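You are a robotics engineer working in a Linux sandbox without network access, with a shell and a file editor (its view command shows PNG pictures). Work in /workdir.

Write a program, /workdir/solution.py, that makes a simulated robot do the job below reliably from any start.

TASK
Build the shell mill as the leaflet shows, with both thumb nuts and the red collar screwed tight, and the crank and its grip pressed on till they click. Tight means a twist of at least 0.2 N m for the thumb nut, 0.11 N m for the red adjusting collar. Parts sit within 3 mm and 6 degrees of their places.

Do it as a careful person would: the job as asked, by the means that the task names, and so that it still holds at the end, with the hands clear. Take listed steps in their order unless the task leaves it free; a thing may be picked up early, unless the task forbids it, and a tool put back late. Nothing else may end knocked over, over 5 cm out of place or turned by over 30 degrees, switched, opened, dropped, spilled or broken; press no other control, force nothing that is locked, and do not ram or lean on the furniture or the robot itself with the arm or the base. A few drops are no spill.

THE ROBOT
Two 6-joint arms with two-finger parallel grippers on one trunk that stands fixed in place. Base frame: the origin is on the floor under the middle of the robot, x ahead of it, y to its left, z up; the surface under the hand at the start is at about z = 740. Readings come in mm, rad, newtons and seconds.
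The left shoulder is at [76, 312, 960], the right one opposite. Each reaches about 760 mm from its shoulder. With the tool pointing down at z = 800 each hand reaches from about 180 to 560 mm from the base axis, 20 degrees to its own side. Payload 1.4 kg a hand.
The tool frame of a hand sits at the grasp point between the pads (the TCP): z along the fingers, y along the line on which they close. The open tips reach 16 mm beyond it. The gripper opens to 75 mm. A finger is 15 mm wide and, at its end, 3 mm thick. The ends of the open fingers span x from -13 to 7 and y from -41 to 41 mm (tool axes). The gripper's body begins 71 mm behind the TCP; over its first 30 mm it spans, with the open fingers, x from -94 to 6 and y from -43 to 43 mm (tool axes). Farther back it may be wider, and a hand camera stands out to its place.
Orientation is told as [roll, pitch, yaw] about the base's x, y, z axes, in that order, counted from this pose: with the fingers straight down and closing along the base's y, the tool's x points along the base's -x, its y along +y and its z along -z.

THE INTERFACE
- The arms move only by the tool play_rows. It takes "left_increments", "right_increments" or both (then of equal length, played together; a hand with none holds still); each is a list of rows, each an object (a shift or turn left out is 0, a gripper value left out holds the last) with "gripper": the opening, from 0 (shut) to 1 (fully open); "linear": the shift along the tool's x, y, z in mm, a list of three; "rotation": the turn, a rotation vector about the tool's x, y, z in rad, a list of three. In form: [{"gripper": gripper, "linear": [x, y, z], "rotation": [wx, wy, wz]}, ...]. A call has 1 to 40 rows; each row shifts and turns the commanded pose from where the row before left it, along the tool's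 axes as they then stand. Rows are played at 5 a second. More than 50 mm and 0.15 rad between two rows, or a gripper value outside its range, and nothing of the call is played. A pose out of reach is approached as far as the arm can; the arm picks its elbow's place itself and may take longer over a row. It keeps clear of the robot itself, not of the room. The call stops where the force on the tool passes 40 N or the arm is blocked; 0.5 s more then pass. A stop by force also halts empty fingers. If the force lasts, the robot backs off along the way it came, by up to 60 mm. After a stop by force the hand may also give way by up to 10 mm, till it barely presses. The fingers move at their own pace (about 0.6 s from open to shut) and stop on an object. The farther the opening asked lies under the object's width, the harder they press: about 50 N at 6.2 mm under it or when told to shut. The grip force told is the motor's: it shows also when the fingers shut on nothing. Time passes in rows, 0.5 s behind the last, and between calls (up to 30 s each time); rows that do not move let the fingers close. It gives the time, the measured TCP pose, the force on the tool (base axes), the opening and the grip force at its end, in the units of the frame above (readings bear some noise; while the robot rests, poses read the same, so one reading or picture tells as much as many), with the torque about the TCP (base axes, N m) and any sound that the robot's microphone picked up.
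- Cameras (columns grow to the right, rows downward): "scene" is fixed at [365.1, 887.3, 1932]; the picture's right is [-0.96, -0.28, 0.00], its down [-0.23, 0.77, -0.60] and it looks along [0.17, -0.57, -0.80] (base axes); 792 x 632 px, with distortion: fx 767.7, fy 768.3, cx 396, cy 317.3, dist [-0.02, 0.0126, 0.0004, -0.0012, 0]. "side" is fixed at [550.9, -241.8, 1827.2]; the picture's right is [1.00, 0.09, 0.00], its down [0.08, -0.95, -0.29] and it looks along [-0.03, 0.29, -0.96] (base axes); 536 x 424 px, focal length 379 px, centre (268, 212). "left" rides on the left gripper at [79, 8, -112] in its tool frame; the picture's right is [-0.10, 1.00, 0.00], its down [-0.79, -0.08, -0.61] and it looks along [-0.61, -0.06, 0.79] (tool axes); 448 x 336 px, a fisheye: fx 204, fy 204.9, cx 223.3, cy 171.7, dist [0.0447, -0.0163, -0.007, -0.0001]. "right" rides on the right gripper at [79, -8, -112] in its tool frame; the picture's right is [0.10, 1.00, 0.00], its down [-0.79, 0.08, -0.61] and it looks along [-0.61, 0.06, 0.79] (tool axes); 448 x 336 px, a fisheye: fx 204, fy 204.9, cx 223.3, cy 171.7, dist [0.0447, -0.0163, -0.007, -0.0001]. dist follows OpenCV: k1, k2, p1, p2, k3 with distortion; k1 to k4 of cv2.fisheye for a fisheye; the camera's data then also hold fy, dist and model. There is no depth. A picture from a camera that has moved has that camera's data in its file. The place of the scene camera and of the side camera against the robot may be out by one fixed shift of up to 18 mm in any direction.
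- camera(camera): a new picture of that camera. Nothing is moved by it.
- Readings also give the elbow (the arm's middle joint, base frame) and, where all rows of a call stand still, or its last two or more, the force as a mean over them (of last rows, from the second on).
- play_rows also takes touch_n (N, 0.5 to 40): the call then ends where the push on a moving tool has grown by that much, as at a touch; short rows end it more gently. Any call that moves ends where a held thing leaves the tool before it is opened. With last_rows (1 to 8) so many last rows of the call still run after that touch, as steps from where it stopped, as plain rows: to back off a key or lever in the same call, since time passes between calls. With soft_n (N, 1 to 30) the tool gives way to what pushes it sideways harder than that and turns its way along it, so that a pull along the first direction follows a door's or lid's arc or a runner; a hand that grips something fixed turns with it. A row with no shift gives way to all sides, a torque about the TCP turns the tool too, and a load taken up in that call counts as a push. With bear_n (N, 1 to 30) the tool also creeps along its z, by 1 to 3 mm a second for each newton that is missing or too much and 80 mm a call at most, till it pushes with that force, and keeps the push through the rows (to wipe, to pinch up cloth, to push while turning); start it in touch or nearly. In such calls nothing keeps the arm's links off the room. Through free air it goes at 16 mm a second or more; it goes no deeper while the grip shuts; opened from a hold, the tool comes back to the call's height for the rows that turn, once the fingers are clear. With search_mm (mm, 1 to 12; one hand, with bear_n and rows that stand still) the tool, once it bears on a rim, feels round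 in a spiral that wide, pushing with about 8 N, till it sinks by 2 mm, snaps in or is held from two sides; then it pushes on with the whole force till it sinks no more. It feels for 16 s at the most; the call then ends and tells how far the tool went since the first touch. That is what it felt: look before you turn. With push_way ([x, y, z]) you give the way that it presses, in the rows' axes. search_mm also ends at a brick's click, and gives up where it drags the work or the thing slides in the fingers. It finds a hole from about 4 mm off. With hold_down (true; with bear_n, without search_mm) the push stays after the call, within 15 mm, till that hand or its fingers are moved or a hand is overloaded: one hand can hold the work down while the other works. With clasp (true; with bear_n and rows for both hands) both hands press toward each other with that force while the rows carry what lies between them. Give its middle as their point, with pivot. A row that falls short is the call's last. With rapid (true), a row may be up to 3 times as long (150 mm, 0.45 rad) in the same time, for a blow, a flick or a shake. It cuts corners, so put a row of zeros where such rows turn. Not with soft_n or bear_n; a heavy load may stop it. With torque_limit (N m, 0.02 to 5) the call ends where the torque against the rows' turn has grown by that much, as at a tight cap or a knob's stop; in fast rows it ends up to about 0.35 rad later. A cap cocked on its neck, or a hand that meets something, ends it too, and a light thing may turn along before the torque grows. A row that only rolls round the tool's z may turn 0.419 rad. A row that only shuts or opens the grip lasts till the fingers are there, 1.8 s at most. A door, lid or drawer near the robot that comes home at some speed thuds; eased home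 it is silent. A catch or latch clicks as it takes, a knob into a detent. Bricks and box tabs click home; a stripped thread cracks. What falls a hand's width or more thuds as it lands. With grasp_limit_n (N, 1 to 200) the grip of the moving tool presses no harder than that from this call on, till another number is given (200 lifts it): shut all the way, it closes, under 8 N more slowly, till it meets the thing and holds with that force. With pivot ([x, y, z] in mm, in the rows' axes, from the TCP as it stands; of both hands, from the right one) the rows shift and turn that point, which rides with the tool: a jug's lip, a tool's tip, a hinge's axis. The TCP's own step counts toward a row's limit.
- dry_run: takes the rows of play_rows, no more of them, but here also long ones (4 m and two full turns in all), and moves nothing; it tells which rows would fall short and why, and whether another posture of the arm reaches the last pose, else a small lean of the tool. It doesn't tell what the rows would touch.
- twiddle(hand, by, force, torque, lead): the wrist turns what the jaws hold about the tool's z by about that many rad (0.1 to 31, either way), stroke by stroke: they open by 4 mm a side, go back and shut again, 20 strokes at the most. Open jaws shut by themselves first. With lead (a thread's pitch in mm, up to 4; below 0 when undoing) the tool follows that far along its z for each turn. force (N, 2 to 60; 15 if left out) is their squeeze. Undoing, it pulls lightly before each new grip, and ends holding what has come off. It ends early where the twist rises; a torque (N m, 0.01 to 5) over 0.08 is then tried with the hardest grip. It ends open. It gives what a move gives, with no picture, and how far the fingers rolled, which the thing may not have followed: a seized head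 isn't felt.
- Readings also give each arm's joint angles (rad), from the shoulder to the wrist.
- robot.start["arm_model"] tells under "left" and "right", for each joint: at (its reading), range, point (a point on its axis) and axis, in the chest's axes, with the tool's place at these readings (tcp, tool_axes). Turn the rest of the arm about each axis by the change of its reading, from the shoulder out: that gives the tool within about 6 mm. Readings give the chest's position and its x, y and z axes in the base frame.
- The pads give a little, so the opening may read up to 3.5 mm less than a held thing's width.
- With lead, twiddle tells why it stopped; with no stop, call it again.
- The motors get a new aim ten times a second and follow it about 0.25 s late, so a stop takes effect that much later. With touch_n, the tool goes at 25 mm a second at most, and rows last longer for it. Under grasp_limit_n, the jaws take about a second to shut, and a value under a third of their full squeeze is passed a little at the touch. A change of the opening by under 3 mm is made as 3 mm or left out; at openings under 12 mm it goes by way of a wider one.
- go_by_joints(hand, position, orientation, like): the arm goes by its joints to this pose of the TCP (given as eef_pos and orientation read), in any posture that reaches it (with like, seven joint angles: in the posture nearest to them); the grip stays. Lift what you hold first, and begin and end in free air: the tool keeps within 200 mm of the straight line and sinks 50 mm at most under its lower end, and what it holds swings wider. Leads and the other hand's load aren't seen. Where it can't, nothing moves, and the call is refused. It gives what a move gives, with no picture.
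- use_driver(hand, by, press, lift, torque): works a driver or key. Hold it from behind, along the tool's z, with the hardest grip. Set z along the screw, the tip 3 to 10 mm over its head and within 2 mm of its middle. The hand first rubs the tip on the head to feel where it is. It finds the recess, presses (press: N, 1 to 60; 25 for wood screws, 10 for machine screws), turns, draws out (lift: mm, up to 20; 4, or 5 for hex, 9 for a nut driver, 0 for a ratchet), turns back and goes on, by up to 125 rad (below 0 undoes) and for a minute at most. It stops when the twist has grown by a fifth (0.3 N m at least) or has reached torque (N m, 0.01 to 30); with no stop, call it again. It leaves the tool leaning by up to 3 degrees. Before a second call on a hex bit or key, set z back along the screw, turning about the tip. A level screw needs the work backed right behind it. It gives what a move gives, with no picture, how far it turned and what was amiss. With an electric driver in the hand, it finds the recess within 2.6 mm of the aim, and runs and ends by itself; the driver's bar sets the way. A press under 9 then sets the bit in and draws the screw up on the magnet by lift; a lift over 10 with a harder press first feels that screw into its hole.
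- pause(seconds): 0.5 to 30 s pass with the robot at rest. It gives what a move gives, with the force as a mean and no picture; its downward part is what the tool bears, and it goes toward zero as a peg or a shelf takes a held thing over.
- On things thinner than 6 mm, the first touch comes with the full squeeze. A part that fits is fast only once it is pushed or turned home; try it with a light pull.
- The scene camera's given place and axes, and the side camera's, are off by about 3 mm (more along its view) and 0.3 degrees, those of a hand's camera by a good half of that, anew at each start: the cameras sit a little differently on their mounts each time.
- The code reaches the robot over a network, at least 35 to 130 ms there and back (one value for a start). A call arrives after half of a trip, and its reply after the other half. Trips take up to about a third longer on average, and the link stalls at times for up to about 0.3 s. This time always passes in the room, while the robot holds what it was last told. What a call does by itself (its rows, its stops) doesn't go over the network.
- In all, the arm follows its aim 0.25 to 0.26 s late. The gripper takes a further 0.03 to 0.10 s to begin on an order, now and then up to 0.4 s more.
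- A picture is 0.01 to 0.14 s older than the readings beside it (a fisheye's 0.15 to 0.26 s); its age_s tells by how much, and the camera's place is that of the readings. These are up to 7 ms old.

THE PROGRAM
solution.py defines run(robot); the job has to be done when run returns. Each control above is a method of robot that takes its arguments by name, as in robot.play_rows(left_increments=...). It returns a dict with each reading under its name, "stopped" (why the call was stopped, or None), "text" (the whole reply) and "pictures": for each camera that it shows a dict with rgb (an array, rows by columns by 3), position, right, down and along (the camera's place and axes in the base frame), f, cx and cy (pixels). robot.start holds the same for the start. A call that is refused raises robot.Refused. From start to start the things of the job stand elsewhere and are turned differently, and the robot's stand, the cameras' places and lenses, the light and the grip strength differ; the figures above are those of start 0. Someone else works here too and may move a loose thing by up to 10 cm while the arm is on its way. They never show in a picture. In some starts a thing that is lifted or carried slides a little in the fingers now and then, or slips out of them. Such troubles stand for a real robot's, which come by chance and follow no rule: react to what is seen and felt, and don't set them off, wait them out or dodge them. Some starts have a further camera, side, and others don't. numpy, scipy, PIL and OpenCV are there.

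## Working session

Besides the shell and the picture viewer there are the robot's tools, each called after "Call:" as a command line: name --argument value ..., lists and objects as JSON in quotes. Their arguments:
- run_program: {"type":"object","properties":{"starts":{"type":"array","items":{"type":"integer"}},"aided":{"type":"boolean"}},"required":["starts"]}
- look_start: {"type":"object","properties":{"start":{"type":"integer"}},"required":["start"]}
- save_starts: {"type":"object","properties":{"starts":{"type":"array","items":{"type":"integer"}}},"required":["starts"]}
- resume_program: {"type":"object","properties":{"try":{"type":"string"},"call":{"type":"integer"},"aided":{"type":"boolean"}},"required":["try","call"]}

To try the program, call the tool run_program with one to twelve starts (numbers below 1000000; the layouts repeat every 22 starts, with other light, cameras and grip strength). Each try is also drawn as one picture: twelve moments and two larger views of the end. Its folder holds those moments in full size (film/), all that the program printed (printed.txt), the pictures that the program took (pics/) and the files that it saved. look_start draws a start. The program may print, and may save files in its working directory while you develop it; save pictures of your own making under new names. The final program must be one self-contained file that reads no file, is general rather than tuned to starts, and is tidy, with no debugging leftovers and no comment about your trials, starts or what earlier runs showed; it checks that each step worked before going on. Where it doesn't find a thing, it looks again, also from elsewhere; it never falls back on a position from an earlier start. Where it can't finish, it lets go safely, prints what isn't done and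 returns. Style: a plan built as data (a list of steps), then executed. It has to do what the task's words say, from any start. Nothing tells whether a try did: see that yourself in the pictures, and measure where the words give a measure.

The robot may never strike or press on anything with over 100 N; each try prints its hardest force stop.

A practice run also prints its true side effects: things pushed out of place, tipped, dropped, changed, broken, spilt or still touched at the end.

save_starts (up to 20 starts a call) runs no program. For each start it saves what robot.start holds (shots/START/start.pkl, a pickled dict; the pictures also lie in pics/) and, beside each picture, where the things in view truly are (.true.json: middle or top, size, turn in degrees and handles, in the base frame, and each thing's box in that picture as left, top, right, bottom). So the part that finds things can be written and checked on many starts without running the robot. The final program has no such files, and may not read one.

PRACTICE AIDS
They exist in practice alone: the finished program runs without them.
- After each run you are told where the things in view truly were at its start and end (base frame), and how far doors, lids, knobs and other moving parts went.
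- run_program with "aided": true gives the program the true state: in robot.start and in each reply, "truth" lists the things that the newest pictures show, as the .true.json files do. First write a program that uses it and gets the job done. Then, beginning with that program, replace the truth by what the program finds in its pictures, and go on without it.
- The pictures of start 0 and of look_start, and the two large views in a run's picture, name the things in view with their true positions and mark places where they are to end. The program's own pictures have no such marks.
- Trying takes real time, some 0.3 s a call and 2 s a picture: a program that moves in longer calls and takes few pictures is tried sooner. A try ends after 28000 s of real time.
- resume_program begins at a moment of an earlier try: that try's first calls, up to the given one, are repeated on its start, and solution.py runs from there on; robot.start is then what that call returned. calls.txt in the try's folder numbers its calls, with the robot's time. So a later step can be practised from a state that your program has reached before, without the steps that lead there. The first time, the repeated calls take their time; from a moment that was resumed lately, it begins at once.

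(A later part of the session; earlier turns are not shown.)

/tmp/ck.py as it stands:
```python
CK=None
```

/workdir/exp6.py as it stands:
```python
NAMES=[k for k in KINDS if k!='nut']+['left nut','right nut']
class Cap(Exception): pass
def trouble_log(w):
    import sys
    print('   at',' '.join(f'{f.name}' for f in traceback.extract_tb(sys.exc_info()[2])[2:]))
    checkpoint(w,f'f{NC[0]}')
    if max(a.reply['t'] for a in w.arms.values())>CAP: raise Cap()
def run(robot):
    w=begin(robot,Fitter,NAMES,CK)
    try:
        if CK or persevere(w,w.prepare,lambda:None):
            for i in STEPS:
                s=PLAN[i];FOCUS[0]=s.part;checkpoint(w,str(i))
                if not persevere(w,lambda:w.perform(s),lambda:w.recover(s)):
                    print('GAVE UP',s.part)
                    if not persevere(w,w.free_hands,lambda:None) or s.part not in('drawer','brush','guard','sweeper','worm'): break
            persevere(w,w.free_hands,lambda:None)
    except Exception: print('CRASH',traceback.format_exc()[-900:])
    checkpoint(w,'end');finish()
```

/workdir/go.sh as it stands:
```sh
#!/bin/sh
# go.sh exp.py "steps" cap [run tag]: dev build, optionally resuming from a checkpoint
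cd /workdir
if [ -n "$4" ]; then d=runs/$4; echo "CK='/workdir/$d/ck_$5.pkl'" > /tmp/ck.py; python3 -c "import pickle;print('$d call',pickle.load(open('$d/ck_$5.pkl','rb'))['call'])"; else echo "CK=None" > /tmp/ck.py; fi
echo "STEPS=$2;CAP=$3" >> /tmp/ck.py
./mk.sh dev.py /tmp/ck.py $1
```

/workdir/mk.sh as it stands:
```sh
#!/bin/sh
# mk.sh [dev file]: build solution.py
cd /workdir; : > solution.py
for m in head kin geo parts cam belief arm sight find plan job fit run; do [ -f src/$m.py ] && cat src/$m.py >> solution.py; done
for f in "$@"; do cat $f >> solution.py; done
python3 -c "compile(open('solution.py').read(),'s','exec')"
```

```bash
cd /workdir && cat src/head.py src/arm.py src/sight.py
```

```text
"""Builds the shell mill of the leaflet with two soft arms and their hand cameras."""
import itertools
import math
import re
import time
from contextlib import contextmanager, suppress
from dataclasses import dataclass, field
from functools import cache, cached_property

import cv2
import numpy as np
from scipy.linalg import block_diag
from scipy.optimize import linear_sum_assignment
from scipy.spatial import ConvexHull, KDTree
from scipy.spatial.distance import cdist
from scipy.spatial.transform import Rotation


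# ---------------------------------------------------------------- driving an arm

FULL_GAP, FULL_SQUEEZE = 75.0, 200
PADS = (0.0, 0.0, 9.0)
TREMOR, LONGEST_LEAD = 0.45, 235.0
STIFFNESS = np.array([80.0, 80.0, 80.0, 10.0, 10.0, 10.0])
# How far a joint stays behind its aim: expected values and spreads (rad, rad per N m, kg).
LAGS = {
    "friction": ([0.003, 0.005, 0.005, 0.008, 0.008, 0.006], [0.0015, 0.003, 0.003, 0.004, 0.004, 0.003]),
    "loaded friction": ([0, 0.0013, 0.0013, 0.005, 0.005, 0], [0, 0.0004, 0.0004, 0.002, 0.002, 0]),
    "droop": ([0] * 6, [0.001, 0.002, 0.002, 0.004, 0.003, 0.003]),
    "loaded droop": ([0] * 6, 0.04 / STIFFNESS),
    "load": ([0], [0]),
}


class Setback(Exception):
    """A step went otherwise than planned."""


def read_pose(reply, hand):
    return pose(Rotation.from_euler("xyz", reply[hand + "_orientation"]).as_matrix() @ DOWN_POSE,
                reply[hand + "_eef_pos"])


class Lag:
    """Learns how far each soft joint stays behind its aim, and the anchor: the pose that the rows count from."""

    def __init__(self):
        self.values, doubt = (np.concatenate(column).astype(float) for column in zip(*LAGS.values()))
        self.belief = Belief()
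        self.slot = self.belief.enrol(self, doubt)
        self.anchor = Body(self.belief, "anchor", None)

    def nudge(self, change):
        self.values += change

    @staticmethod
    def terms(hand, joints, ways):
        """What the values are multiplied by, for each row and joint."""
        torques = gravity_torques(hand, joints, 0.0)
        own = [factor[..., None] * np.eye(6) for factor in (ways, ways * abs(torques), np.ones_like(ways), torques)]
        return np.concatenate([*own, ((torques - gravity_torques(hand, joints, 1.0)) / STIFFNESS)[..., None]], -1)

    def learn(self, terms, levers, point, short, runs):
        """Takes in how far the joints fell short after their runs; levers tell how they move a point of the hand."""
        shares = np.linalg.pinv(levers)
        link = self.belief.widen(self.slot, terms) - shares @ self.anchor.motion(point)
        tremor = TREMOR * shares[:, 3:]
        doubt = np.repeat([0.001, 0.002], 3) + 0.4 * norm(tremor) + 0.02 * (abs(runs) < 0.001 + 2 * norm(tremor))
        noise = tremor @ tremor.T + np.diag(doubt ** 2)
        self.belief.loosen(slice(12, 18), np.array(LAGS["droop"][1]) * 0.2 * math.sqrt(min(norm(runs), 1.0)))
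        surprise = short @ np.linalg.solve(link @ self.belief.cov @ link.T + noise, short)
        weight = np.linalg.inv(noise) / max(1.0, surprise / 15)
        self.belief.fuse(link, weight, weight @ short)

    def take_load(self, mass):
        self.values[-1] = mass
        self.belief.loosen(slice(24, 25), np.array([0.3 * mass]), keep=0.0)


class Arm(ArmModel):
    """Moves the true hand by aiming each soft joint past its friction and its load."""

    def __init__(self, world, name):
        self.world, self.reply, reading = world, world.robot.start, read_pose(world.robot.start, name)
        self.lens = View(name, self.reply["pictures"][name])
        super().__init__(world.belief, name, reading, inverse(reading) @ self.lens.told)
        self.home = joints_for(name, pose(attitude(0.25 * SIDE[name], 0.35), (310, 430 * SIDE[name], 1020)))
        self.fingers = [Body(world.belief, "finger", FINGER) for _ in range(2)]
        self.lag, self.clicks, self.holding_gap = Lag(), 0, 0.0
        self.count_from(self.reply, 0.1)
        self.note_gap()

    @property
    def aim(self):
        return self.lag.anchor.pose @ self.played

    def count_from(self, reply, doubt):
        """Takes note that the robot has set the aim to about where the hand is read."""
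        self.lag.anchor.put(read_pose(reply, self.name), tilt=2 * doubt, yaw=2 * doubt, level=6 * doubt, height=6 * doubt)
        self.played = pose()

    def note_gap(self):
        self.gap = self.reply[self.name + "_finger_gap"]
        for finger, side in zip(self.fingers, (-1, 1)):
            finger.holder, finger.local = self, pose(np.diag([1, side, 1]), [0, side * self.gap / 2, 0])

    def hand_at(self, tool):
        """The shapes of the hand, each with its pose."""
        return [(finger.shape, tool @ finger.local) for finger in self.fingers] + [(PALM.shape, tool)]

    def rows_through(self, aims, rapid):
        rows = []
        for aim in aims:
            step = inverse(self.aim) @ aim
            size = max(norm(step[:3, 3]) / 49, norm(turn_vector(step)) / 0.148) / (3 if rapid else 1)
            for goal in between(self.aim, aim, 1 + int(size)):
                step = inverse(self.aim) @ goal
                linear, rotation = step[:3, 3].round(1), turn_vector(step).round(4)
                self.played = self.played @ pose(turn(rotation), linear)
                rows.append({"linear": linear.tolist(), "rotation": rotation.tolist()})
        return rows

    def play(self, rows, path=(), gap=None, **options):
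        """Sets the jaws' gap if one is given, then plays rows and takes in the readings."""
        if gap is not None:
            rows = [{"gripper": float(np.clip(gap / FULL_GAP, 0, 1))}] + rows
        for first in range(0, len(rows), 40):
            reply = self.reply = self.world.robot.play_rows(**{self.name + "_increments": rows[first:first + 40]}, **options)
            self.clicks += bool(re.search("heard.*(snap|click)", reply["text"]))
            halt = reply["stopped"] or next((line for line in reply["text"].splitlines() if "out of reach" in line), None)
            if halt:
                self.count_from(reply, 2.5)
                if reply["stopped"]:
                    self.world.other(self).count_from(reply, 0.3)
                break
        self.note_gap()
        self.moved(np.vstack([*(() if halt else path), self.motors_at(read_pose(reply, self.name))]))
        if self.held and self.gap < 0.7 * self.holding_gap:
            halt = f"the {self.held.name} has slipped out of the jaws"
            self.held.put(None)
            self.hold(None)
            self.set_gap(self.holding_gap + 5)
        if halt:
            raise Setback(halt)

    def motors_at(self, reading):
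        coarse = np.delete(self.reply[self.name + "_joint angles"], 2)
        fine = joints_for(self.name, reading)
        return fine if np.all(abs(fine - coarse) < 0.2) else coarse

    def follow(self, joints, efforts=None, free=True, **options):
        """Goes through joint angles, one a row; free tells that nothing touches.

        efforts are the twist (N m) and the force (N) that the hand is to exert in each row."""
        if np.isnan(joints).any():
            raise Setback(f"the {self.name} hand can't reach that far")
        slack = self.slack_along(joints - self.joints + self.motors)
        motors = joints - self.bend(joints - self.error["offset"], slack)
        runs = [np.zeros(6)]
        for step in np.diff(np.vstack([self.motors, motors]), axis=0):
            runs.append(np.where(runs[-1] * step < 0, np.clip(runs[-1], -0.002, 0.002), runs[-1]) + step)
        terms = Lag.terms(self.name, joints, np.clip(np.array(runs[1:]) / 0.002, -1, 1))
        points, axes, tool = self.frames(joints[-1])
        aims, levers = motors + terms @ self.lag.values, spin(axes, points, apply(tool, PADS))
        if efforts is not None:
            aims = np.clip(aims + efforts * np.repeat([1, 1e-3], 3) @ levers / STIFFNESS, JOINT_LOW, JOINT_HIGH)
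        self.play(self.rows_through(tool_for(self.name, aims), options.get("rapid")), motors[:-1], **options)
        if free and efforts is None:
            TRACE.append((self.name, self.held and self.held.name, terms[-1], aims[-1] - self.motors, motors[-1] - self.motors, runs[-1], 0, levers, len(joints), NC[0]))  #DEV
            self.lag.learn(terms[-1], levers, apply(tool, PADS), motors[-1] - self.motors, runs[-1])

    def arrive(self, joints, **options):
        """Goes through joint angles and slows down before the last."""
        before = joints[-2] if len(joints) > 1 else self.joints
        if abs(joints[-1] - before).max() > 0.025:
            joints = np.vstack([joints[:-1], before + np.outer([0.6, 0.9, 1.0], joints[-1] - before)])
        self.follow(joints, **options)

    def glide(self, goal, pace=8.0, **options):
        """Moves the hand along a straight line, pace millimetres a row."""
        step = inverse(self.tool) @ goal
        count = 1 + int(max(norm(step[:3, 3]), 150 * norm(turn_vector(step))) / pace)
        self.arrive(self.joints_at(between(self.tool, goal, count)), **options)

    def exert(self, tool, shares, twist=(0.0, 0.0, 0.0), force=(0.0, 0.0, 0.0)):
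        """Keeps to a pose and exerts in each row a share of a twist and a force."""
        self.follow(np.tile(self.joints_at(tool), (len(shares), 1)), np.outer(shares, [*twist, *force]), rapid=True)

    def might(self, joints):
        """How hard the hand can push down (N) before the arm counts as blocked or the wrist's aim meets its end."""
        points, axes, tool = self.frames(joints)
        levers = np.cross(tool[..., None, :3, 3] - points, axes)[..., 2]
        give = 1e-3 * levers / STIFFNESS
        spare = (JOINT_HIGH + self.error["offset"] - joints)[..., 3]
        return np.minimum(LONGEST_LEAD / dot(levers, give), spare / np.maximum(give[..., 3], 1e-6))

    def hold(self, body):
        self.held, self.holding_gap = body, self.gap
        self.lag.take_load(self.load)

    def set_gap(self, gap, **options):
        self.play([], gap=gap, **options)

# ---------------------------------------------------------------- matching shapes to pictures

SUPPORTED = 0.25


class Sight:
    """The edges of a placed shape that a view shows."""

    def __init__(self, view, shape, place, blockers=(), spacing=2.5):
        self.view, self.middle, eye = view, apply(place, shape.middle), view.pose[:3, 3]
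        self.range = norm(self.middle - eye)
        self.scale = self.range / view.focal[0]
        points, ways = shape.edges(apply(inverse(place), eye), spacing * self.scale)
        points, ways = apply(place, points), ways @ place[:3, :3].T
        uv, slopes = view.slopes(points)
        keep = np.flatnonzero(view.shows(uv))
        keep = keep[unhidden(eye, points[keep], blockers)]
        self.share = len(keep) / max(len(points), 1)
        self.points, self.uv, self.slopes = points[keep], uv[keep], slopes[keep]
        self.normals = unit(np.einsum("nij,nj->ni", self.slopes, ways[keep])[:, ::-1] * [1, -1])

    @cached_property
    def flow(self):
        """How each pixel moves with a turn and a shift of the shape (n x 2 x 6)."""
        return np.concatenate([np.cross((self.points - self.middle)[:, None], self.slopes), self.slopes], 2)

    @cached_property
    def floor(self):
        """The covariance of what no number of edge points can settle: errors of shape, light and lens."""
        size = max(norm(self.uv.std(0)), 1.0)
        ray = unit(self.middle - self.view.pose[:3, 3])
        return block_diag(np.eye(3) * (0.25 / size) ** 2,
                          np.eye(3) * (0.08 + 0.15 * self.scale) ** 2 + np.outer(ray, ray) * (0.3 * self.range / size) ** 2)

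    def gather(self, move, reach):
        """Finds the picture's edges near where the shape's lie after a move."""
        self.rows = np.einsum("ni,nij->nj", self.normals, self.flow)
        offsets, self.strengths = self.view.edge_marks(self.uv + self.flow @ move, self.normals, reach)
        self.offsets = offsets + (self.rows @ move)[:, None]

    def weigh(self, move, blur):
        """What the edges near a move tell about the move, in information form."""
        odds = self.strengths * np.exp(-0.5 * ((self.offsets - (self.rows @ move)[:, None]) / blur) ** 2)
        total = odds.sum(1)
        self.support = np.minimum(total, 1).mean()
        weighted = self.rows.T * total / (total + 0.3) / (0.3 + blur) ** 2
        weight, pull = weighted @ self.rows, weighted @ (dot(odds, self.offsets) / (total + 1e-9))
        damping = np.linalg.inv(np.eye(6) + weight @ self.floor)
        return damping @ weight, damping @ pull


def support_by(sights):
    return sum(sight.support * len(sight.uv) for sight in sights) / max(sum(len(sight.uv) for sight in sights), 1)


def unhidden(eye, points, blockers):
    """Which points the eye sees past the blockers, given as (shape, pose)."""
    seen, reach, rays = np.ones(len(points), bool), norm(points - eye), unit(points - eye)
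    if len(points) and len(blockers):
        middles = np.array([place[:3, :3] @ shape.middle + place[:3, 3] for shape, place in blockers]) - eye
        radii = np.array([shape.radius for shape, _ in blockers])
        along = rays @ middles.T
        nearest = np.clip(along, 0, reach[:, None])
        near = dot(middles, middles) - nearest * (2 * along - nearest) < radii ** 2
        for index in np.flatnonzero(near.any(0)):
            (shape, place), tested = blockers[index], np.flatnonzero(near[:, index] & seen)
            depth = shape.cast((eye - place[:3, 3]) @ place[:3, :3], rays[tested] @ place[:3, :3])[0]
            seen[tested] = depth > reach[tested] - 1.5
    return seen


def refine(views, shape, place, things, doubt):
    """Fits a shape's pose to views whose cameras are taken as right; gives the pose and its support."""
    blockers, cov, support = [(thing.shape, thing.pose) for thing in things], np.diag(doubt ** 2), 0.0
    for blurs in ((1.8, 1.4, 1.1), (1.1, 0.8, 0.7, 0.7)):
        sights = [sight for view in views if len((sight := Sight(view, shape, place, blockers + view.hands)).uv) > 7]
        if not sights:
            break
        move = np.zeros(6)
        for sight in sights:
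            sight.gather(move, 4.0)
        for blur in blurs:
            weight, pull = (sum(terms) for terms in zip(*(sight.weigh(move, blur) for sight in sights)))
            move = cov @ np.linalg.solve(np.eye(6) + weight @ cov, pull)
        place = shifted(turned(place, move[:3], sights[0].middle), move[3:])
        support = support_by(sights)
    return place, support


def root_of(cov):
    values, vectors = np.linalg.eigh(cov)
    return vectors * np.sqrt(np.maximum(values, 0))


def anneal(score, sway, blurs, random, crowd=500):
    """The best standard-normal numbers by a score; one unit of each moves the pixels by its sway."""
    draws = random.normal(size=(crowd * (6 if sway.max() > 8 else 2), len(sway))) * 1.3
    draws[0] = 0
    for blur in blurs:
        best = draws[np.argsort(0.003 * dot(draws, draws) - score(draws.astype(np.float32), blur))[:30]]
        steps = random.normal(size=(crowd, len(sway))) / np.sqrt(4 + 2 * (sway / blur) ** 2)
        draws = np.vstack([best, best[(random.random(crowd) ** 2 * 30).astype(int)] + steps])
    return best[0]


class FixedCamera(Body):
    """A camera in the room; like an arm, it tells its pose and how that follows from the errors."""

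    def __init__(self, belief, name, picture):
        super().__init__(belief, name, None, View(name, picture).told)
        self.doubt(tilt=0.5, yaw=0.5, level=12.0, height=12.0)

    @property
    def camera(self):
        return self.pose

    def motion(self, point, lens=True):
        return super().motion(point)


class World:
    """The arms, the cameras and the things on the bench, kept up to date from pictures."""

    def __init__(self, robot, names):
        self.robot, self.belief, self.random = robot, Belief(), np.random.default_rng(0)
        self.arms = {hand: Arm(self, hand) for hand in SIDE}
        self.cameras = {name: self.arms.get(name) or FixedCamera(self.belief, name, picture)
                        for name, picture in robot.start["pictures"].items()}
        self.mill, self.plank = Body(self.belief, "base", MILL), Body(self.belief, "board", PLANK)
        self.parts = {name: Body(self.belief, name, KINDS[name.split()[-1]]) for name in names}
        self.leaflet, self.setbacks = ([-160.0, -120.0], [260.0, 115.0]), 0

    @property
    def things(self):
        return [body for body in (self.mill, *self.parts.values()) if body.known]

    def other(self, arm):
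        return next(each for each in self.arms.values() if each is not arm)

    def whims(self, count):
        """Random costs that grow with each setback, so that a new attempt goes another way."""
        return self.random.normal(size=count) * 0.5 * min(self.setbacks, 4) if self.setbacks else 0.0

    def floor(self, points):
        """The height of the table, the board or the mill's foot plate under points."""
        flat = apply(inverse(self.mill.pose), points)[..., :2]
        on_board, on_plate = (np.all((flat > low) & (flat < high), -1) for low, high in (BOARD, PLATE))
        return self.mill.pose[2, 3] + BOARD_THICKNESS * (on_board - 1.0) + PLATE_THICKNESS * on_plate

    def open_air(self, points):
        """How far points lie over the bench and short of the leaflet."""
        x, y, z = np.moveaxis(apply(inverse(self.mill.pose), points), -1, 0)
        return np.minimum(points[..., 2] - self.floor(points), np.interp(y, *self.leaflet) + LEAFLET_LEAN * z - x)

    def hands(self):
        return [each for arm in self.arms.values() for each in arm.hand_at(arm.tool)]

    def sight(self, view, body):
        view.pose = self.cameras[view.name].camera
        others = [(thing.shape, thing.pose) for thing in self.things if thing is not body]
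        return Sight(view, body.shape, body.pose, others + self.hands())

    def snap(self, name):
        time.sleep(0.3)
        view = View(name, self.robot.camera(camera=name)["pictures"][name])
        if name in self.arms:
            self.arms[name].moved([self.arms[name].motors_at(view.told @ inverse(self.arms[name].mount))])
        view.pose, view.hands = self.cameras[name].camera, self.hands()
        return view

    def lock(self, views, bodies):
        """Fits bodies and cameras to the newest views together; gives how well the pictures support each body."""
        belief, change = self.belief, np.zeros(len(self.belief.cov))
        for breadth in (1.0, 0.35, 0.12, 0.0):
            owners = {sight: body for view in views for body in bodies if len((sight := self.sight(view, body)).uv) > 7}
            if not owners:
                belief.nudge(-change)
                return dict.fromkeys(bodies, 0.0)
            link = np.vstack([body.motion(sight.middle) - self.cameras[sight.view.name].motion(sight.middle, lens=True)
                              for sight, body in owners.items()])
            cov = link @ belief.cov @ link.T
            move, travel = self.rough_move(list(owners), root_of(cov) * breadth)
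            if travel < 3.0:
                break
            step = belief.cov @ link.T @ np.linalg.solve(cov + 1e-9 * np.diag(np.diag(cov) + 1e-6), move)
            belief.nudge(step)
            change += step
        belief.nudge(-change)
        made = link @ change
        for sight, own in zip(owners, move.reshape(-1, 6)):
            sight.gather(own, 4.0)
        for blur in (1.5, 1.1, 0.8, 0.6, 0.6):
            weights, pulls = zip(*(sight.weigh(own, blur) for sight, own in zip(owners, move.reshape(-1, 6))))
            trusted = np.repeat([sight.support > SUPPORTED for sight in owners], 6)
            weight = block_diag(*weights) * trusted
            pull = np.concatenate(pulls) * trusted + weight @ made
            move = cov @ np.linalg.solve(np.eye(len(cov)) + weight @ cov, pull) - made
        belief.fuse(link, weight, pull)
        for view in views:
            view.pose = self.cameras[view.name].camera
        return {body: support_by([sight for sight in owners if owners[sight] is body]) for body in bodies}

    def rough_move(self, sights, root):
        """Searches the moves that the doubts allow; gives the best one and how many pixels it spans."""
        stride = 1 + sum(len(sight.uv) for sight in sights) // 300
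        marks = [(sight.view, sight.uv[::stride], sight.normals[::stride], sight.flow[::stride] @ own)
                 for sight, own in zip(sights, np.split(root, len(sights)))]
        across = np.vstack([np.einsum("ni,nij->nj", normals, flow) for _, _, normals, flow in marks])
        _, sway, ways = np.linalg.svd(across / math.sqrt(len(across)), full_matrices=False)
        if sway[0] < 0.8:
            return np.zeros(len(root)), 0.0
        sway, ways = sway[sway > 0.3][:7], ways[sway > 0.3][:7]
        marks = [(view, np.float32(uv), normals, np.float32(flow @ ways.T).reshape(-1, len(sway)).T)
                 for view, uv, normals, flow in marks]

        def score(draws, blur):
            return sum(view.edge_score(uv + (draws @ flow).reshape(len(draws), -1, 2), normals, blur).sum(1)
                       for view, uv, normals, flow in marks) / len(across)

        best = anneal(score, sway, [b for b in np.repeat(BLURS, 2) if b < 1.6 * sway[0]], self.random)
        return root @ (best @ ways), norm(best * sway)

    def in_view(self, view, body):
        middle = apply(inverse(view.pose), body.middle)
        size = body.shape.radius / norm(middle) * view.focal[0]
        return size > 8 and view.shows(view.pixels(middle), -size / 2)

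    def look(self, name, skip=()):
        """Takes a picture and places the camera by the things that are known to stand still."""
        view = self.snap(name)
        marks = [body for body in self.things if body.still and body not in skip and self.in_view(view, body)]
        view.supports = self.lock([view], [self.plank] + marks)
        return view

    def find_mill(self, view):
        """Searches a view for the mill's base on its board; gives how well it fits and its pose."""
        best = pose(position=[520.0, 0.0, 749.0])
        for span, step, yaws, blur in ((220, 5.0, range(-12, 13, 6), 5.0), (25, 2.0, range(-4, 5), 2.5),
                                       (5, 0.5, np.arange(-1, 1.1, 0.25), 2.5)):
            line = np.arange(-span, span + 0.1, step)
            shifts, found = np.array(list(itertools.product(line, line, [0.0]))), []
            for yaw in yaws:
                place = best @ pose(yawed(yaw * DEGREE))
                scores = 0.0
                for kind, worth in ((MILL, 1.0), (PLANK, 0.3)):
                    sight = Sight(view, kind.shape, place, spacing=10.0)
                    if len(sight.uv):
                        uv = view.project(sight.points + shifts[:, None])
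                        scores = scores + worth * (view.edge_score(uv, sight.normals, blur) * view.shows(uv)).mean(1)
                found.append((np.max(scores), shifted(place, shifts[np.argmax(scores)])))
            fit, best = max(found, key=lambda each: each[0])
        return fit, best
```

```bash
cd /workdir && ./go.sh exp6.py "range(19)" 2600 && wc solution.py
```

```text
  2543  15558 134320 solution.py
```

Call:
run_program --starts '[0,1,4,5,7,12]' --aided true

```text
start 0: the program ran to its end; ended at 1617 s after 963 calls; force stops 0; side effects: none; picture: runs/028_start0/film.png
truly, at the start (base frame, mm): meal drawer middle [550.0, -130.0, 771.0], turned -90.0 degrees; brass foot bush middle [332.0, -1.0, 759.0], turned -8.0 degrees; mill spindle middle [580.0, 195.0, 822.0], turned -90.0 degrees; orange sweeper middle [342.0, -148.0, 755.0], turned 129.0 degrees; cone burr middle [452.0, 273.0, 761.0], turned 81.0 degrees; feed worm middle [347.0, -246.0, 761.0], turned 78.0 degrees; burr housing middle [590.0, 310.0, 765.0], turned -90.0 degrees; ring burr middle [415.0, -260.0, 762.0], turned -90.0 degrees; green hopper middle [549.0, -320.0, 769.0], turned -5.0 degrees; finger guard middle [465.0, 354.0, 756.0], turned 121.0 degrees; mill bridge middle [619.0, 468.0, 759.0], turned -82.0 degrees; white top bush middle [543.0, 197.0, 760.0], turned 46.0 degrees; burr brush middle [540.0, 420.0, 794.0], turned -90.0 degrees; thumb nut middle [386.0, 66.0, 756.0], turned 133.0 degrees; thumb nut middle [351.0, 212.0, 756.0], turned 139.0 degrees; red adjusting collar middle [363.0, 410.0, 760.0], turned -59.0 degrees
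truly, at the end (base frame, mm): meal drawer middle [534.0, 50.0, 779.0], turned -90.0 degrees; brass foot bush middle [555.0, 51.0, 817.0], turned 62.0 degrees; mill spindle middle [555.0, 50.0, 883.0], turned -109.0 degrees; orange sweeper middle [555.0, 51.0, 837.0], turned 82.0 degrees; cone burr middle [555.0, 50.0, 855.0], turned 61.0 degrees; feed worm middle [555.0, 50.0, 879.0], turned 127.0 degrees; burr housing middle [555.0, 50.0, 833.0], turned -90.0 degrees; ring burr middle [556.0, 50.0, 856.0], turned -50.0 degrees; green hopper middle [556.0, 50.0, 889.0], turned 90.0 degrees; finger guard middle [555.0, 50.0, 899.0], turned 85.0 degrees; mill bridge middle [556.0, 50.0, 919.0], turned -90.0 degrees; white top bush middle [556.0, 50.0, 926.0], turned -53.0 degrees; burr brush middle [483.0, -24.0, 802.0], turned -91.0 degrees; thumb nut middle [555.0, 108.0, 926.0], turned 108.0 degrees; thumb nut middle [555.0, -8.0, 926.0], turned 58.0 degrees; red adjusting collar middle [556.0, 50.0, 932.0], turned -113.0 degrees

start 1: the program ran to its end; ended at 836 s after 527 calls; force stops 0; side effects: none; picture: runs/028_start1/film.png
truly, at the start (base frame, mm): meal drawer middle [500.0, -80.0, 771.0], turned -90.0 degrees; brass foot bush middle [260.0, 210.0, 750.0], turned 3.0 degrees; mill spindle middle [530.0, 245.0, 822.0], turned -90.0 degrees; orange sweeper middle [311.0, -51.0, 755.0], turned -160.0 degrees; cone burr middle [386.0, 299.0, 761.0], turned -59.0 degrees; feed worm middle [623.0, -152.0, 751.0], turned 105.0 degrees; burr housing middle [586.0, 401.0, 765.0], turned -85.0 degrees; ring burr middle [295.0, -114.0, 762.0], turned 98.0 degrees; green hopper middle [573.0, -299.0, 769.0], turned -102.0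 degrees; finger guard middle [434.0, 420.0, 756.0], turned 177.0 degrees; mill bridge middle [299.0, 459.0, 759.0], turned -99.0 degrees; white top bush middle [628.0, 76.0, 751.0], turned 170.0 degrees; burr brush middle [490.0, 470.0, 794.0], turned -90.0 degrees; thumb nut middle [260.0, 62.0, 749.0], turned -157.0 degrees; thumb nut middle [359.0, 197.0, 756.0], turned 83.0 degrees; red adjusting collar middle [298.0, 329.0, 760.0], turned -67.0 degrees
truly, at the end (base frame, mm): meal drawer middle [484.0, 99.0, 779.0], turned -90.0 degrees; brass foot bush middle [505.0, 100.0, 817.0], turned -65.0 degrees; mill spindle middle [505.0, 100.0, 883.0], turned -101.0 degrees; orange sweeper middle [505.0, 100.0, 837.0], turned -90.0 degrees; cone burr middle [505.0, 100.0, 855.0], turned -109.0 degrees; feed worm middle [505.0, 101.0, 879.0], turned -97.0 degrees; burr housing middle [505.0, 100.0, 833.0], turned -90.0 degrees; ring burr middle [505.0, 100.0, 856.0], turned 151.0 degrees; green hopper middle [505.0, 100.0, 889.0], turned -90.0 degrees; finger guard middle [505.0, 100.0, 899.0], turned 147.0 degrees; mill bridge middle [505.0, 101.0, 919.0], turned -90.0 degrees; white top bush middle [628.0, 76.0, 751.0], turned 170.0 degrees; burr brush middle [490.0, 470.0, 794.0], turned -90.0 degrees; thumb nut middle [259.0, 62.0, 749.0], turned -156.0 degrees; thumb nut middle [359.0, 197.0, 756.0], turned 83.0 degrees; red adjusting collar middle [298.0, 329.0, 760.0], turned -67.0 degrees

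start 4: the program ran to its end; ended at 1785 s after 1056 calls; force stops 0; side effects: none; picture: runs/028_start4/film.png
truly, at the start (base frame, mm): meal drawer middle [631.0, -153.0, 771.0], turned -71.0 degrees; brass foot bush middle [441.0, -13.0, 759.0], turned 178.0 degrees; mill spindle middle [580.0, 195.0, 822.0], turned -90.0 degrees; orange sweeper middle [324.0, -262.0, 755.0], turned -148.0 degrees; cone burr middle [401.0, 500.0, 758.0], turned 153.0 degrees; feed worm middle [506.0, -242.0, 761.0], turned 81.0 degrees; burr housing middle [590.0, 310.0, 765.0], turned -90.0 degrees; ring burr middle [406.0, -181.0, 762.0], turned -178.0 degrees; green hopper middle [656.0, -318.0, 766.0], turned 37.0 degrees; finger guard middle [432.0, 284.0, 756.0], turned 132.0 degrees; mill bridge middle [505.0, 310.0, 759.0], turned -90.0 degrees; white top bush middle [628.0, 208.0, 760.0], turned 59.0 degrees; burr brush middle [540.0, 420.0, 794.0], turned -90.0 degrees; thumb nut middle [323.0, -28.0, 756.0], turned 172.0 degrees; thumb nut middle [341.0, 35.0, 756.0], turned -35.0 degrees; red adjusting collar middle [340.0, 306.0, 760.0], turned -102.0 degrees
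truly, at the end (base frame, mm): meal drawer middle [534.0, 50.0, 779.0], turned -90.0 degrees; brass foot bush middle [555.0, 50.0, 817.0], turned -143.0 degrees; mill spindle middle [555.0, 50.0, 883.0], turned -109.0 degrees; orange sweeper middle [555.0, 50.0, 837.0], turned -91.0 degrees; cone burr middle [555.0, 50.0, 855.0], turned 80.0 degrees; feed worm middle [554.0, 50.0, 879.0], turned 88.0 degrees; burr housing middle [554.0, 50.0, 833.0], turned -90.0 degrees; ring burr middle [554.0, 50.0, 856.0], turned -133.0 degrees; green hopper middle [555.0, 50.0, 889.0], turned 90.0 degrees; finger guard middle [555.0, 50.0, 899.0], turned 88.0 degrees; mill bridge middle [555.0, 50.0, 919.0], turned -90.0 degrees; white top bush middle [555.0, 50.0, 926.0], turned 12.0 degrees; burr brush middle [482.0, -24.0, 802.0], turned -89.0 degrees; thumb nut middle [555.0, -8.0, 926.0], turned 130.0 degrees; thumb nut middle [555.0, 108.0, 926.0], turned 11.0 degrees; red adjusting collar middle [555.0, 50.0, 932.0], turned -162.0 degrees

start 5: the program ran to its end; ended at 1783 s after 1014 calls; force stops 0; side effects: none; picture: runs/028_start5/film.png
truly, at the start (base frame, mm): meal drawer middle [550.0, -230.0, 771.0], turned -90.0 degrees; brass foot bush middle [413.0, -86.0, 759.0], turned -98.0 degrees; mill spindle middle [580.0, 95.0, 822.0], turned -90.0 degrees; orange sweeper middle [354.0, -206.0, 755.0], turned -179.0 degrees; cone burr middle [449.0, 383.0, 761.0], turned 38.0 degrees; feed worm middle [353.0, -287.0, 761.0], turned -70.0 degrees; burr housing middle [590.0, 210.0, 765.0], turned -90.0 degrees; ring burr middle [333.0, -378.0, 762.0], turned 156.0 degrees; green hopper middle [629.0, -438.0, 769.0], turned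 122.0 degrees; finger guard middle [351.0, 261.0, 756.0], turned 59.0 degrees; mill bridge middle [505.0, 210.0, 759.0], turned -90.0 degrees; white top bush middle [538.0, 91.0, 760.0], turned 40.0 degrees; burr brush middle [540.0, 320.0, 794.0], turned -90.0 degrees; thumb nut middle [341.0, 2.0, 756.0], turned 151.0 degrees; thumb nut middle [353.0, 53.0, 756.0], turned 61.0 degrees; red adjusting collar middle [435.0, 256.0, 760.0], turned 143.0 degrees
truly, at the end (base frame, mm): meal drawer middle [534.0, -49.0, 779.0], turned -90.0 degrees; brass foot bush middle [554.0, -50.0, 817.0], turned -157.0 degrees; mill spindle middle [555.0, -50.0, 883.0], turned -101.0 degrees; orange sweeper middle [554.0, -50.0, 837.0], turned -96.0 degrees; cone burr middle [554.0, -50.0, 855.0], turned -7.0 degrees; feed worm middle [555.0, -51.0, 879.0], turned 23.0 degrees; burr housing middle [555.0, -50.0, 833.0], turned -90.0 degrees; ring burr middle [556.0, -50.0, 856.0], turned 115.0 degrees; green hopper middle [555.0, -49.0, 889.0], turned -90.0 degrees; finger guard middle [555.0, -50.0, 899.0], turned 28.0 degrees; mill bridge middle [555.0, -50.0, 919.0], turned -90.0 degrees; white top bush middle [555.0, -50.0, 926.0], turned 5.0 degrees; burr brush middle [481.0, -123.0, 802.0], turned -86.0 degrees; thumb nut middle [554.0, -108.0, 926.0], turned 60.0 degrees; thumb nut middle [555.0, 8.0, 926.0], turned 2.0 degrees; red adjusting collar middle [555.0, -50.0, 932.0], turned 114.0 degrees

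start 7: the program ran to its end; ended at 620 s after 391 calls; force stops 0; side effects: none; picture: runs/028_start7/film.png
truly, at the start (base frame, mm): meal drawer middle [550.0, -280.0, 771.0], turned -90.0 degrees; brass foot bush middle [418.0, -148.0, 759.0], turned 170.0 degrees; mill spindle middle [580.0, 45.0, 822.0], turned -90.0 degrees; orange sweeper middle [348.0, -335.0, 755.0], turned -149.0 degrees; cone burr middle [463.0, 205.0, 761.0], turned -40.0 degrees; feed worm middle [290.0, -226.0, 751.0], turned 78.0 degrees; burr housing middle [416.0, 359.0, 762.0], turned -3.0 degrees; ring burr middle [353.0, -504.0, 762.0], turned 164.0 degrees; green hopper middle [589.0, -459.0, 769.0], turned 122.0 degrees; finger guard middle [337.0, 210.0, 756.0], turned 25.0 degrees; mill bridge middle [561.0, 144.0, 759.0], turned 175.0 degrees; white top bush middle [587.0, 95.0, 760.0], turned -175.0 degrees; burr brush middle [540.0, 270.0, 794.0], turned -90.0 degrees; thumb nut middle [342.0, 39.0, 756.0], turned 4.0 degrees; thumb nut middle [328.0, -53.0, 756.0], turned -120.0 degrees; red adjusting collar middle [617.0, 224.0, 760.0], turned 95.0 degrees
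truly, at the end (base frame, mm): meal drawer middle [534.0, -99.0, 779.0], turned -90.0 degrees; brass foot bush middle [555.0, -100.0, 817.0], turned -144.0 degrees; mill spindle middle [555.0, -100.0, 883.0], turned -90.0 degrees; orange sweeper middle [555.0, -100.0, 837.0], turned -89.0 degrees; cone burr middle [555.0, -99.0, 855.0], turned -43.0 degrees; feed worm middle [555.0, -100.0, 879.0], turned 132.0 degrees; burr housing middle [555.0, -100.0, 833.0], turned -90.0 degrees; ring burr middle [353.0, -504.0, 762.0], turned 164.0 degrees; green hopper middle [589.0, -459.0, 769.0], turned 122.0 degrees; finger guard middle [337.0, 210.0, 756.0], turned 25.0 degrees; mill bridge middle [561.0, 144.0, 759.0], turned 175.0 degrees; white top bush middle [587.0, 95.0, 760.0], turned -175.0 degrees; burr brush middle [540.0, 270.0, 794.0], turned -90.0 degrees; thumb nut middle [342.0, 39.0, 756.0], turned 4.0 degrees; thumb nut middle [328.0, -53.0, 756.0], turned -120.0 degrees; red adjusting collar middle [617.0, 224.0, 760.0], turned 95.0 degrees

start 12: the program ran to its end; ended at 1186 s after 548 calls; force stops 0; side effects: none; picture: runs/028_start12/film.png
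truly, at the start (base frame, mm): meal drawer middle [550.0, -180.0, 771.0], turned -90.0 degrees; brass foot bush middle [344.0, 84.0, 759.0], turned 153.0 degrees; mill spindle middle [580.0, 145.0, 822.0], turned -90.0 degrees; orange sweeper middle [657.0, -174.0, 749.0], turned -94.0 degrees; cone burr middle [454.0, 200.0, 761.0], turned 115.0 degrees; feed worm middle [508.0, -330.0, 761.0], turned 63.0 degrees; burr housing middle [590.0, 260.0, 765.0], turned -90.0 degrees; ring burr middle [349.0, -305.0, 762.0], turned -35.0 degrees; green hopper middle [628.0, -362.0, 769.0], turned -128.0 degrees; finger guard middle [363.0, 278.0, 756.0], turned -121.0 degrees; mill bridge middle [505.0, 260.0, 759.0], turned -90.0 degrees; white top bush middle [400.0, 89.0, 760.0], turned 176.0 degrees; burr brush middle [540.0, 370.0, 794.0], turned -90.0 degrees; thumb nut middle [375.0, 37.0, 756.0], turned 160.0 degrees; thumb nut middle [365.0, 190.0, 756.0], turned 65.0 degrees; red adjusting collar middle [422.0, 422.0, 760.0], turned -135.0 degrees
truly, at the end (base frame, mm): meal drawer middle [534.0, 1.0, 779.0], turned -90.0 degrees; brass foot bush middle [555.0, 0.0, 817.0], turned 101.0 degrees; mill spindle middle [555.0, 0.0, 883.0], turned -90.0 degrees; orange sweeper middle [657.0, -174.0, 749.0], turned -94.0 degrees; cone burr middle [555.0, 0.0, 843.0], turned 118.0 degrees; feed worm middle [508.0, -330.0, 761.0], turned 63.0 degrees; burr housing middle [590.0, 260.0, 765.0], turned -90.0 degrees; ring burr middle [349.0, -305.0, 762.0], turned -35.0 degrees; green hopper middle [628.0, -362.0, 769.0], turned -128.0 degrees; finger guard middle [363.0, 278.0, 756.0], turned -121.0 degrees; mill bridge middle [505.0, 260.0, 759.0], turned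 -90.0 degrees; white top bush middle [400.0, 89.0, 760.0], turned 176.0 degrees; burr brush middle [540.0, 370.0, 794.0], turned -90.0 degrees; thumb nut middle [478.0, 138.0, 756.0], turned -159.0 degrees; thumb nut middle [365.0, 190.0, 756.0], turned 66.0 degrees; red adjusting collar middle [422.0, 422.0, 760.0], turned -135.0 degrees
```

```bash
cd /workdir && for s in 0 1 4 5 7 12; do echo "== $s"; grep -E "Setback|   at |GAVE|CRASH|STOPPED|TEXT" runs/028_start$s/log.txt | cut -c1-220; done
```

```text
== 0
[875] TEXT heard: snap
[951] TEXT heard: snap
== 1
[477] STOPPED stopped in row 5 (left hand): the held thing left the tool; the commanded pose is now the measured one
[477] Setback: stopped in row 5 (left hand): the held thing left the tool; the commanded pose is now the measured one
[477]    at perform lower bring fetch confirm close_ups view travel arrive follow play play
[514] Setback: no grasp brings the top to its place
[514]    at perform lower bring fetch fm first_move
[517] Setback: no grasp brings the top to its place
[517]    at perform lower bring fetch fm first_move
[520] Setback: no grasp brings the top to its place
[520]    at perform lower bring fetch fm first_move
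[523] Setback: no grasp brings the top to its place
[523]    at perform lower bring fetch fm first_move
[526] Setback: no grasp brings the top to its place
[526]    at perform lower bring fetch fm first_move
[526] GAVE UP top
== 4
[817] Setback: the right arm finds no clear way
[817]    at perform screw lower bring carry travel
[930] STOPPED stopped in row 8 (left hand): the arm was blocked; the commanded pose is now the measured one
[930] TEXT heard: snap
[938] TEXT left hand out of reach, approached as far as the arm can: row 1 (row 1: the arm can't take that pose from this posture; short by 0.0 mm and 0.087 rad)
[938] Setback: left hand out of reach, approached as far as the arm can: row 1 (row 1: the arm can't take that pose from this posture; short by 0.0 mm and 0.087 rad)
[938]    at perform press __exit__ holding leave let_go glide arrive follow play play
[1044] TEXT heard: snap
== 5
[261] STOPPED stopped in row 5 (left hand): the held thing left the tool; the commanded pose is now the measured one
[262] Setback: the worm has slipped out of the jaws
[262]    at perform lower bring carry travel arrive follow play play
[297] Setback: the worm doesn't sit in its place
[297]    at perform lower leave check_seat
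[299] Setback: the right arm finds no clear way
[299]    at recover free_hands park travel
[416] STOPPED stopped in row 8 (right hand): the held thing left the tool; the commanded pose is now the measured one
[417] Setback: the hopper has slipped out of the jaws
[417]    at perform lower bring carry travel arrive follow play play
[789] STOPPED stopped in row 4 (left hand): the held thing left the tool; the commanded pose is now the measured one
[789] Setback: stopped in row 4 (left hand): the held thing left the tool; the commanded pose is now the measured one
[789]    at perform screw run_down turns_freely swing follow play play
[916] STOPPED stopped in row 8 (right hand): the arm was blocked; the commanded pose is now the measured one
[916] TEXT heard: snap
[1002] TEXT heard: snap
== 7
[89] Setback: the drawer has been moved
[89]    at perform slide bring fetch take reach_for
[376] TEXT left hand out of reach, approached as far as the arm can: row 1 (row 1: the arm can't take that pose from this posture; short by 0.0 mm and 0.07 rad)
[376] Setback: left hand out of reach, approached as far as the arm can: row 1 (row 1: the arm can't take that pose from this posture; short by 0.0 mm and 0.07 rad)
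[376]    at perform lower leave let_go glide arrive follow play play
[378] Setback: the left arm finds no clear way
[378]    at recover free_hands park travel
[379] Setback: the left arm finds no clear way
[379]    at recover free_hands park travel
[380] Setback: the left arm finds no clear way
[380]    at recover free_hands park travel
[381] Setback: the left arm finds no clear way
[381]    at recover free_hands park travel
[381] GAVE UP housing
[382] Setback: the left arm finds no clear way
[382]    at park travel
[383] Setback: the left arm finds no clear way
[383]    at park travel
[384] Setback: the left arm finds no clear way
[384]    at park travel
[385] Setback: the left arm finds no clear way
[385]    at park travel
[386] Setback: the left arm finds no clear way
[386]    at park travel
[387] Setback: the left arm finds no clear way
[387]    at park travel
[388] Setback: the left arm finds no clear way
[388]    at park travel
[389] Setback: the left arm finds no clear way
[389]    at park travel
[390] Setback: the left arm finds no clear way
[390]    at park travel
[391] Setback: the left arm finds no clear way
[391]    at park travel
== 12
[192] Setback: no grasp brings the sweeper to its place
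[192]    at perform lower bring fetch fm first_move
[196] Setback: no grasp brings the sweeper to its place
[196]    at perform lower bring fetch fm first_move
[200] Setback: no grasp brings the sweeper to its place
[200]    at perform lower bring fetch fm first_move
[204] Setback: no grasp brings the sweeper to its place
[204]    at perform lower bring fetch fm first_move
[208] Setback: no grasp brings the sweeper to its place
[208]    at perform lower bring fetch fm first_move
[208] GAVE UP sweeper
[240] Setback: the cone doesn't sit in its place
[240]    at perform lower leave check_seat
[340] Setback: the cone isn't where it seemed to be
[340]    at perform lower bring fetch confirm
[406] Setback: the cone has been moved
[406]    at perform lower bring fetch take reach_for
[492] Setback: the cone isn't where it seemed to be
[492]    at perform lower bring fetch confirm
[547] Setback: the cone isn't to be seen
[547]    at perform lower bring fetch confirm seek
[547] GAVE UP cone
```

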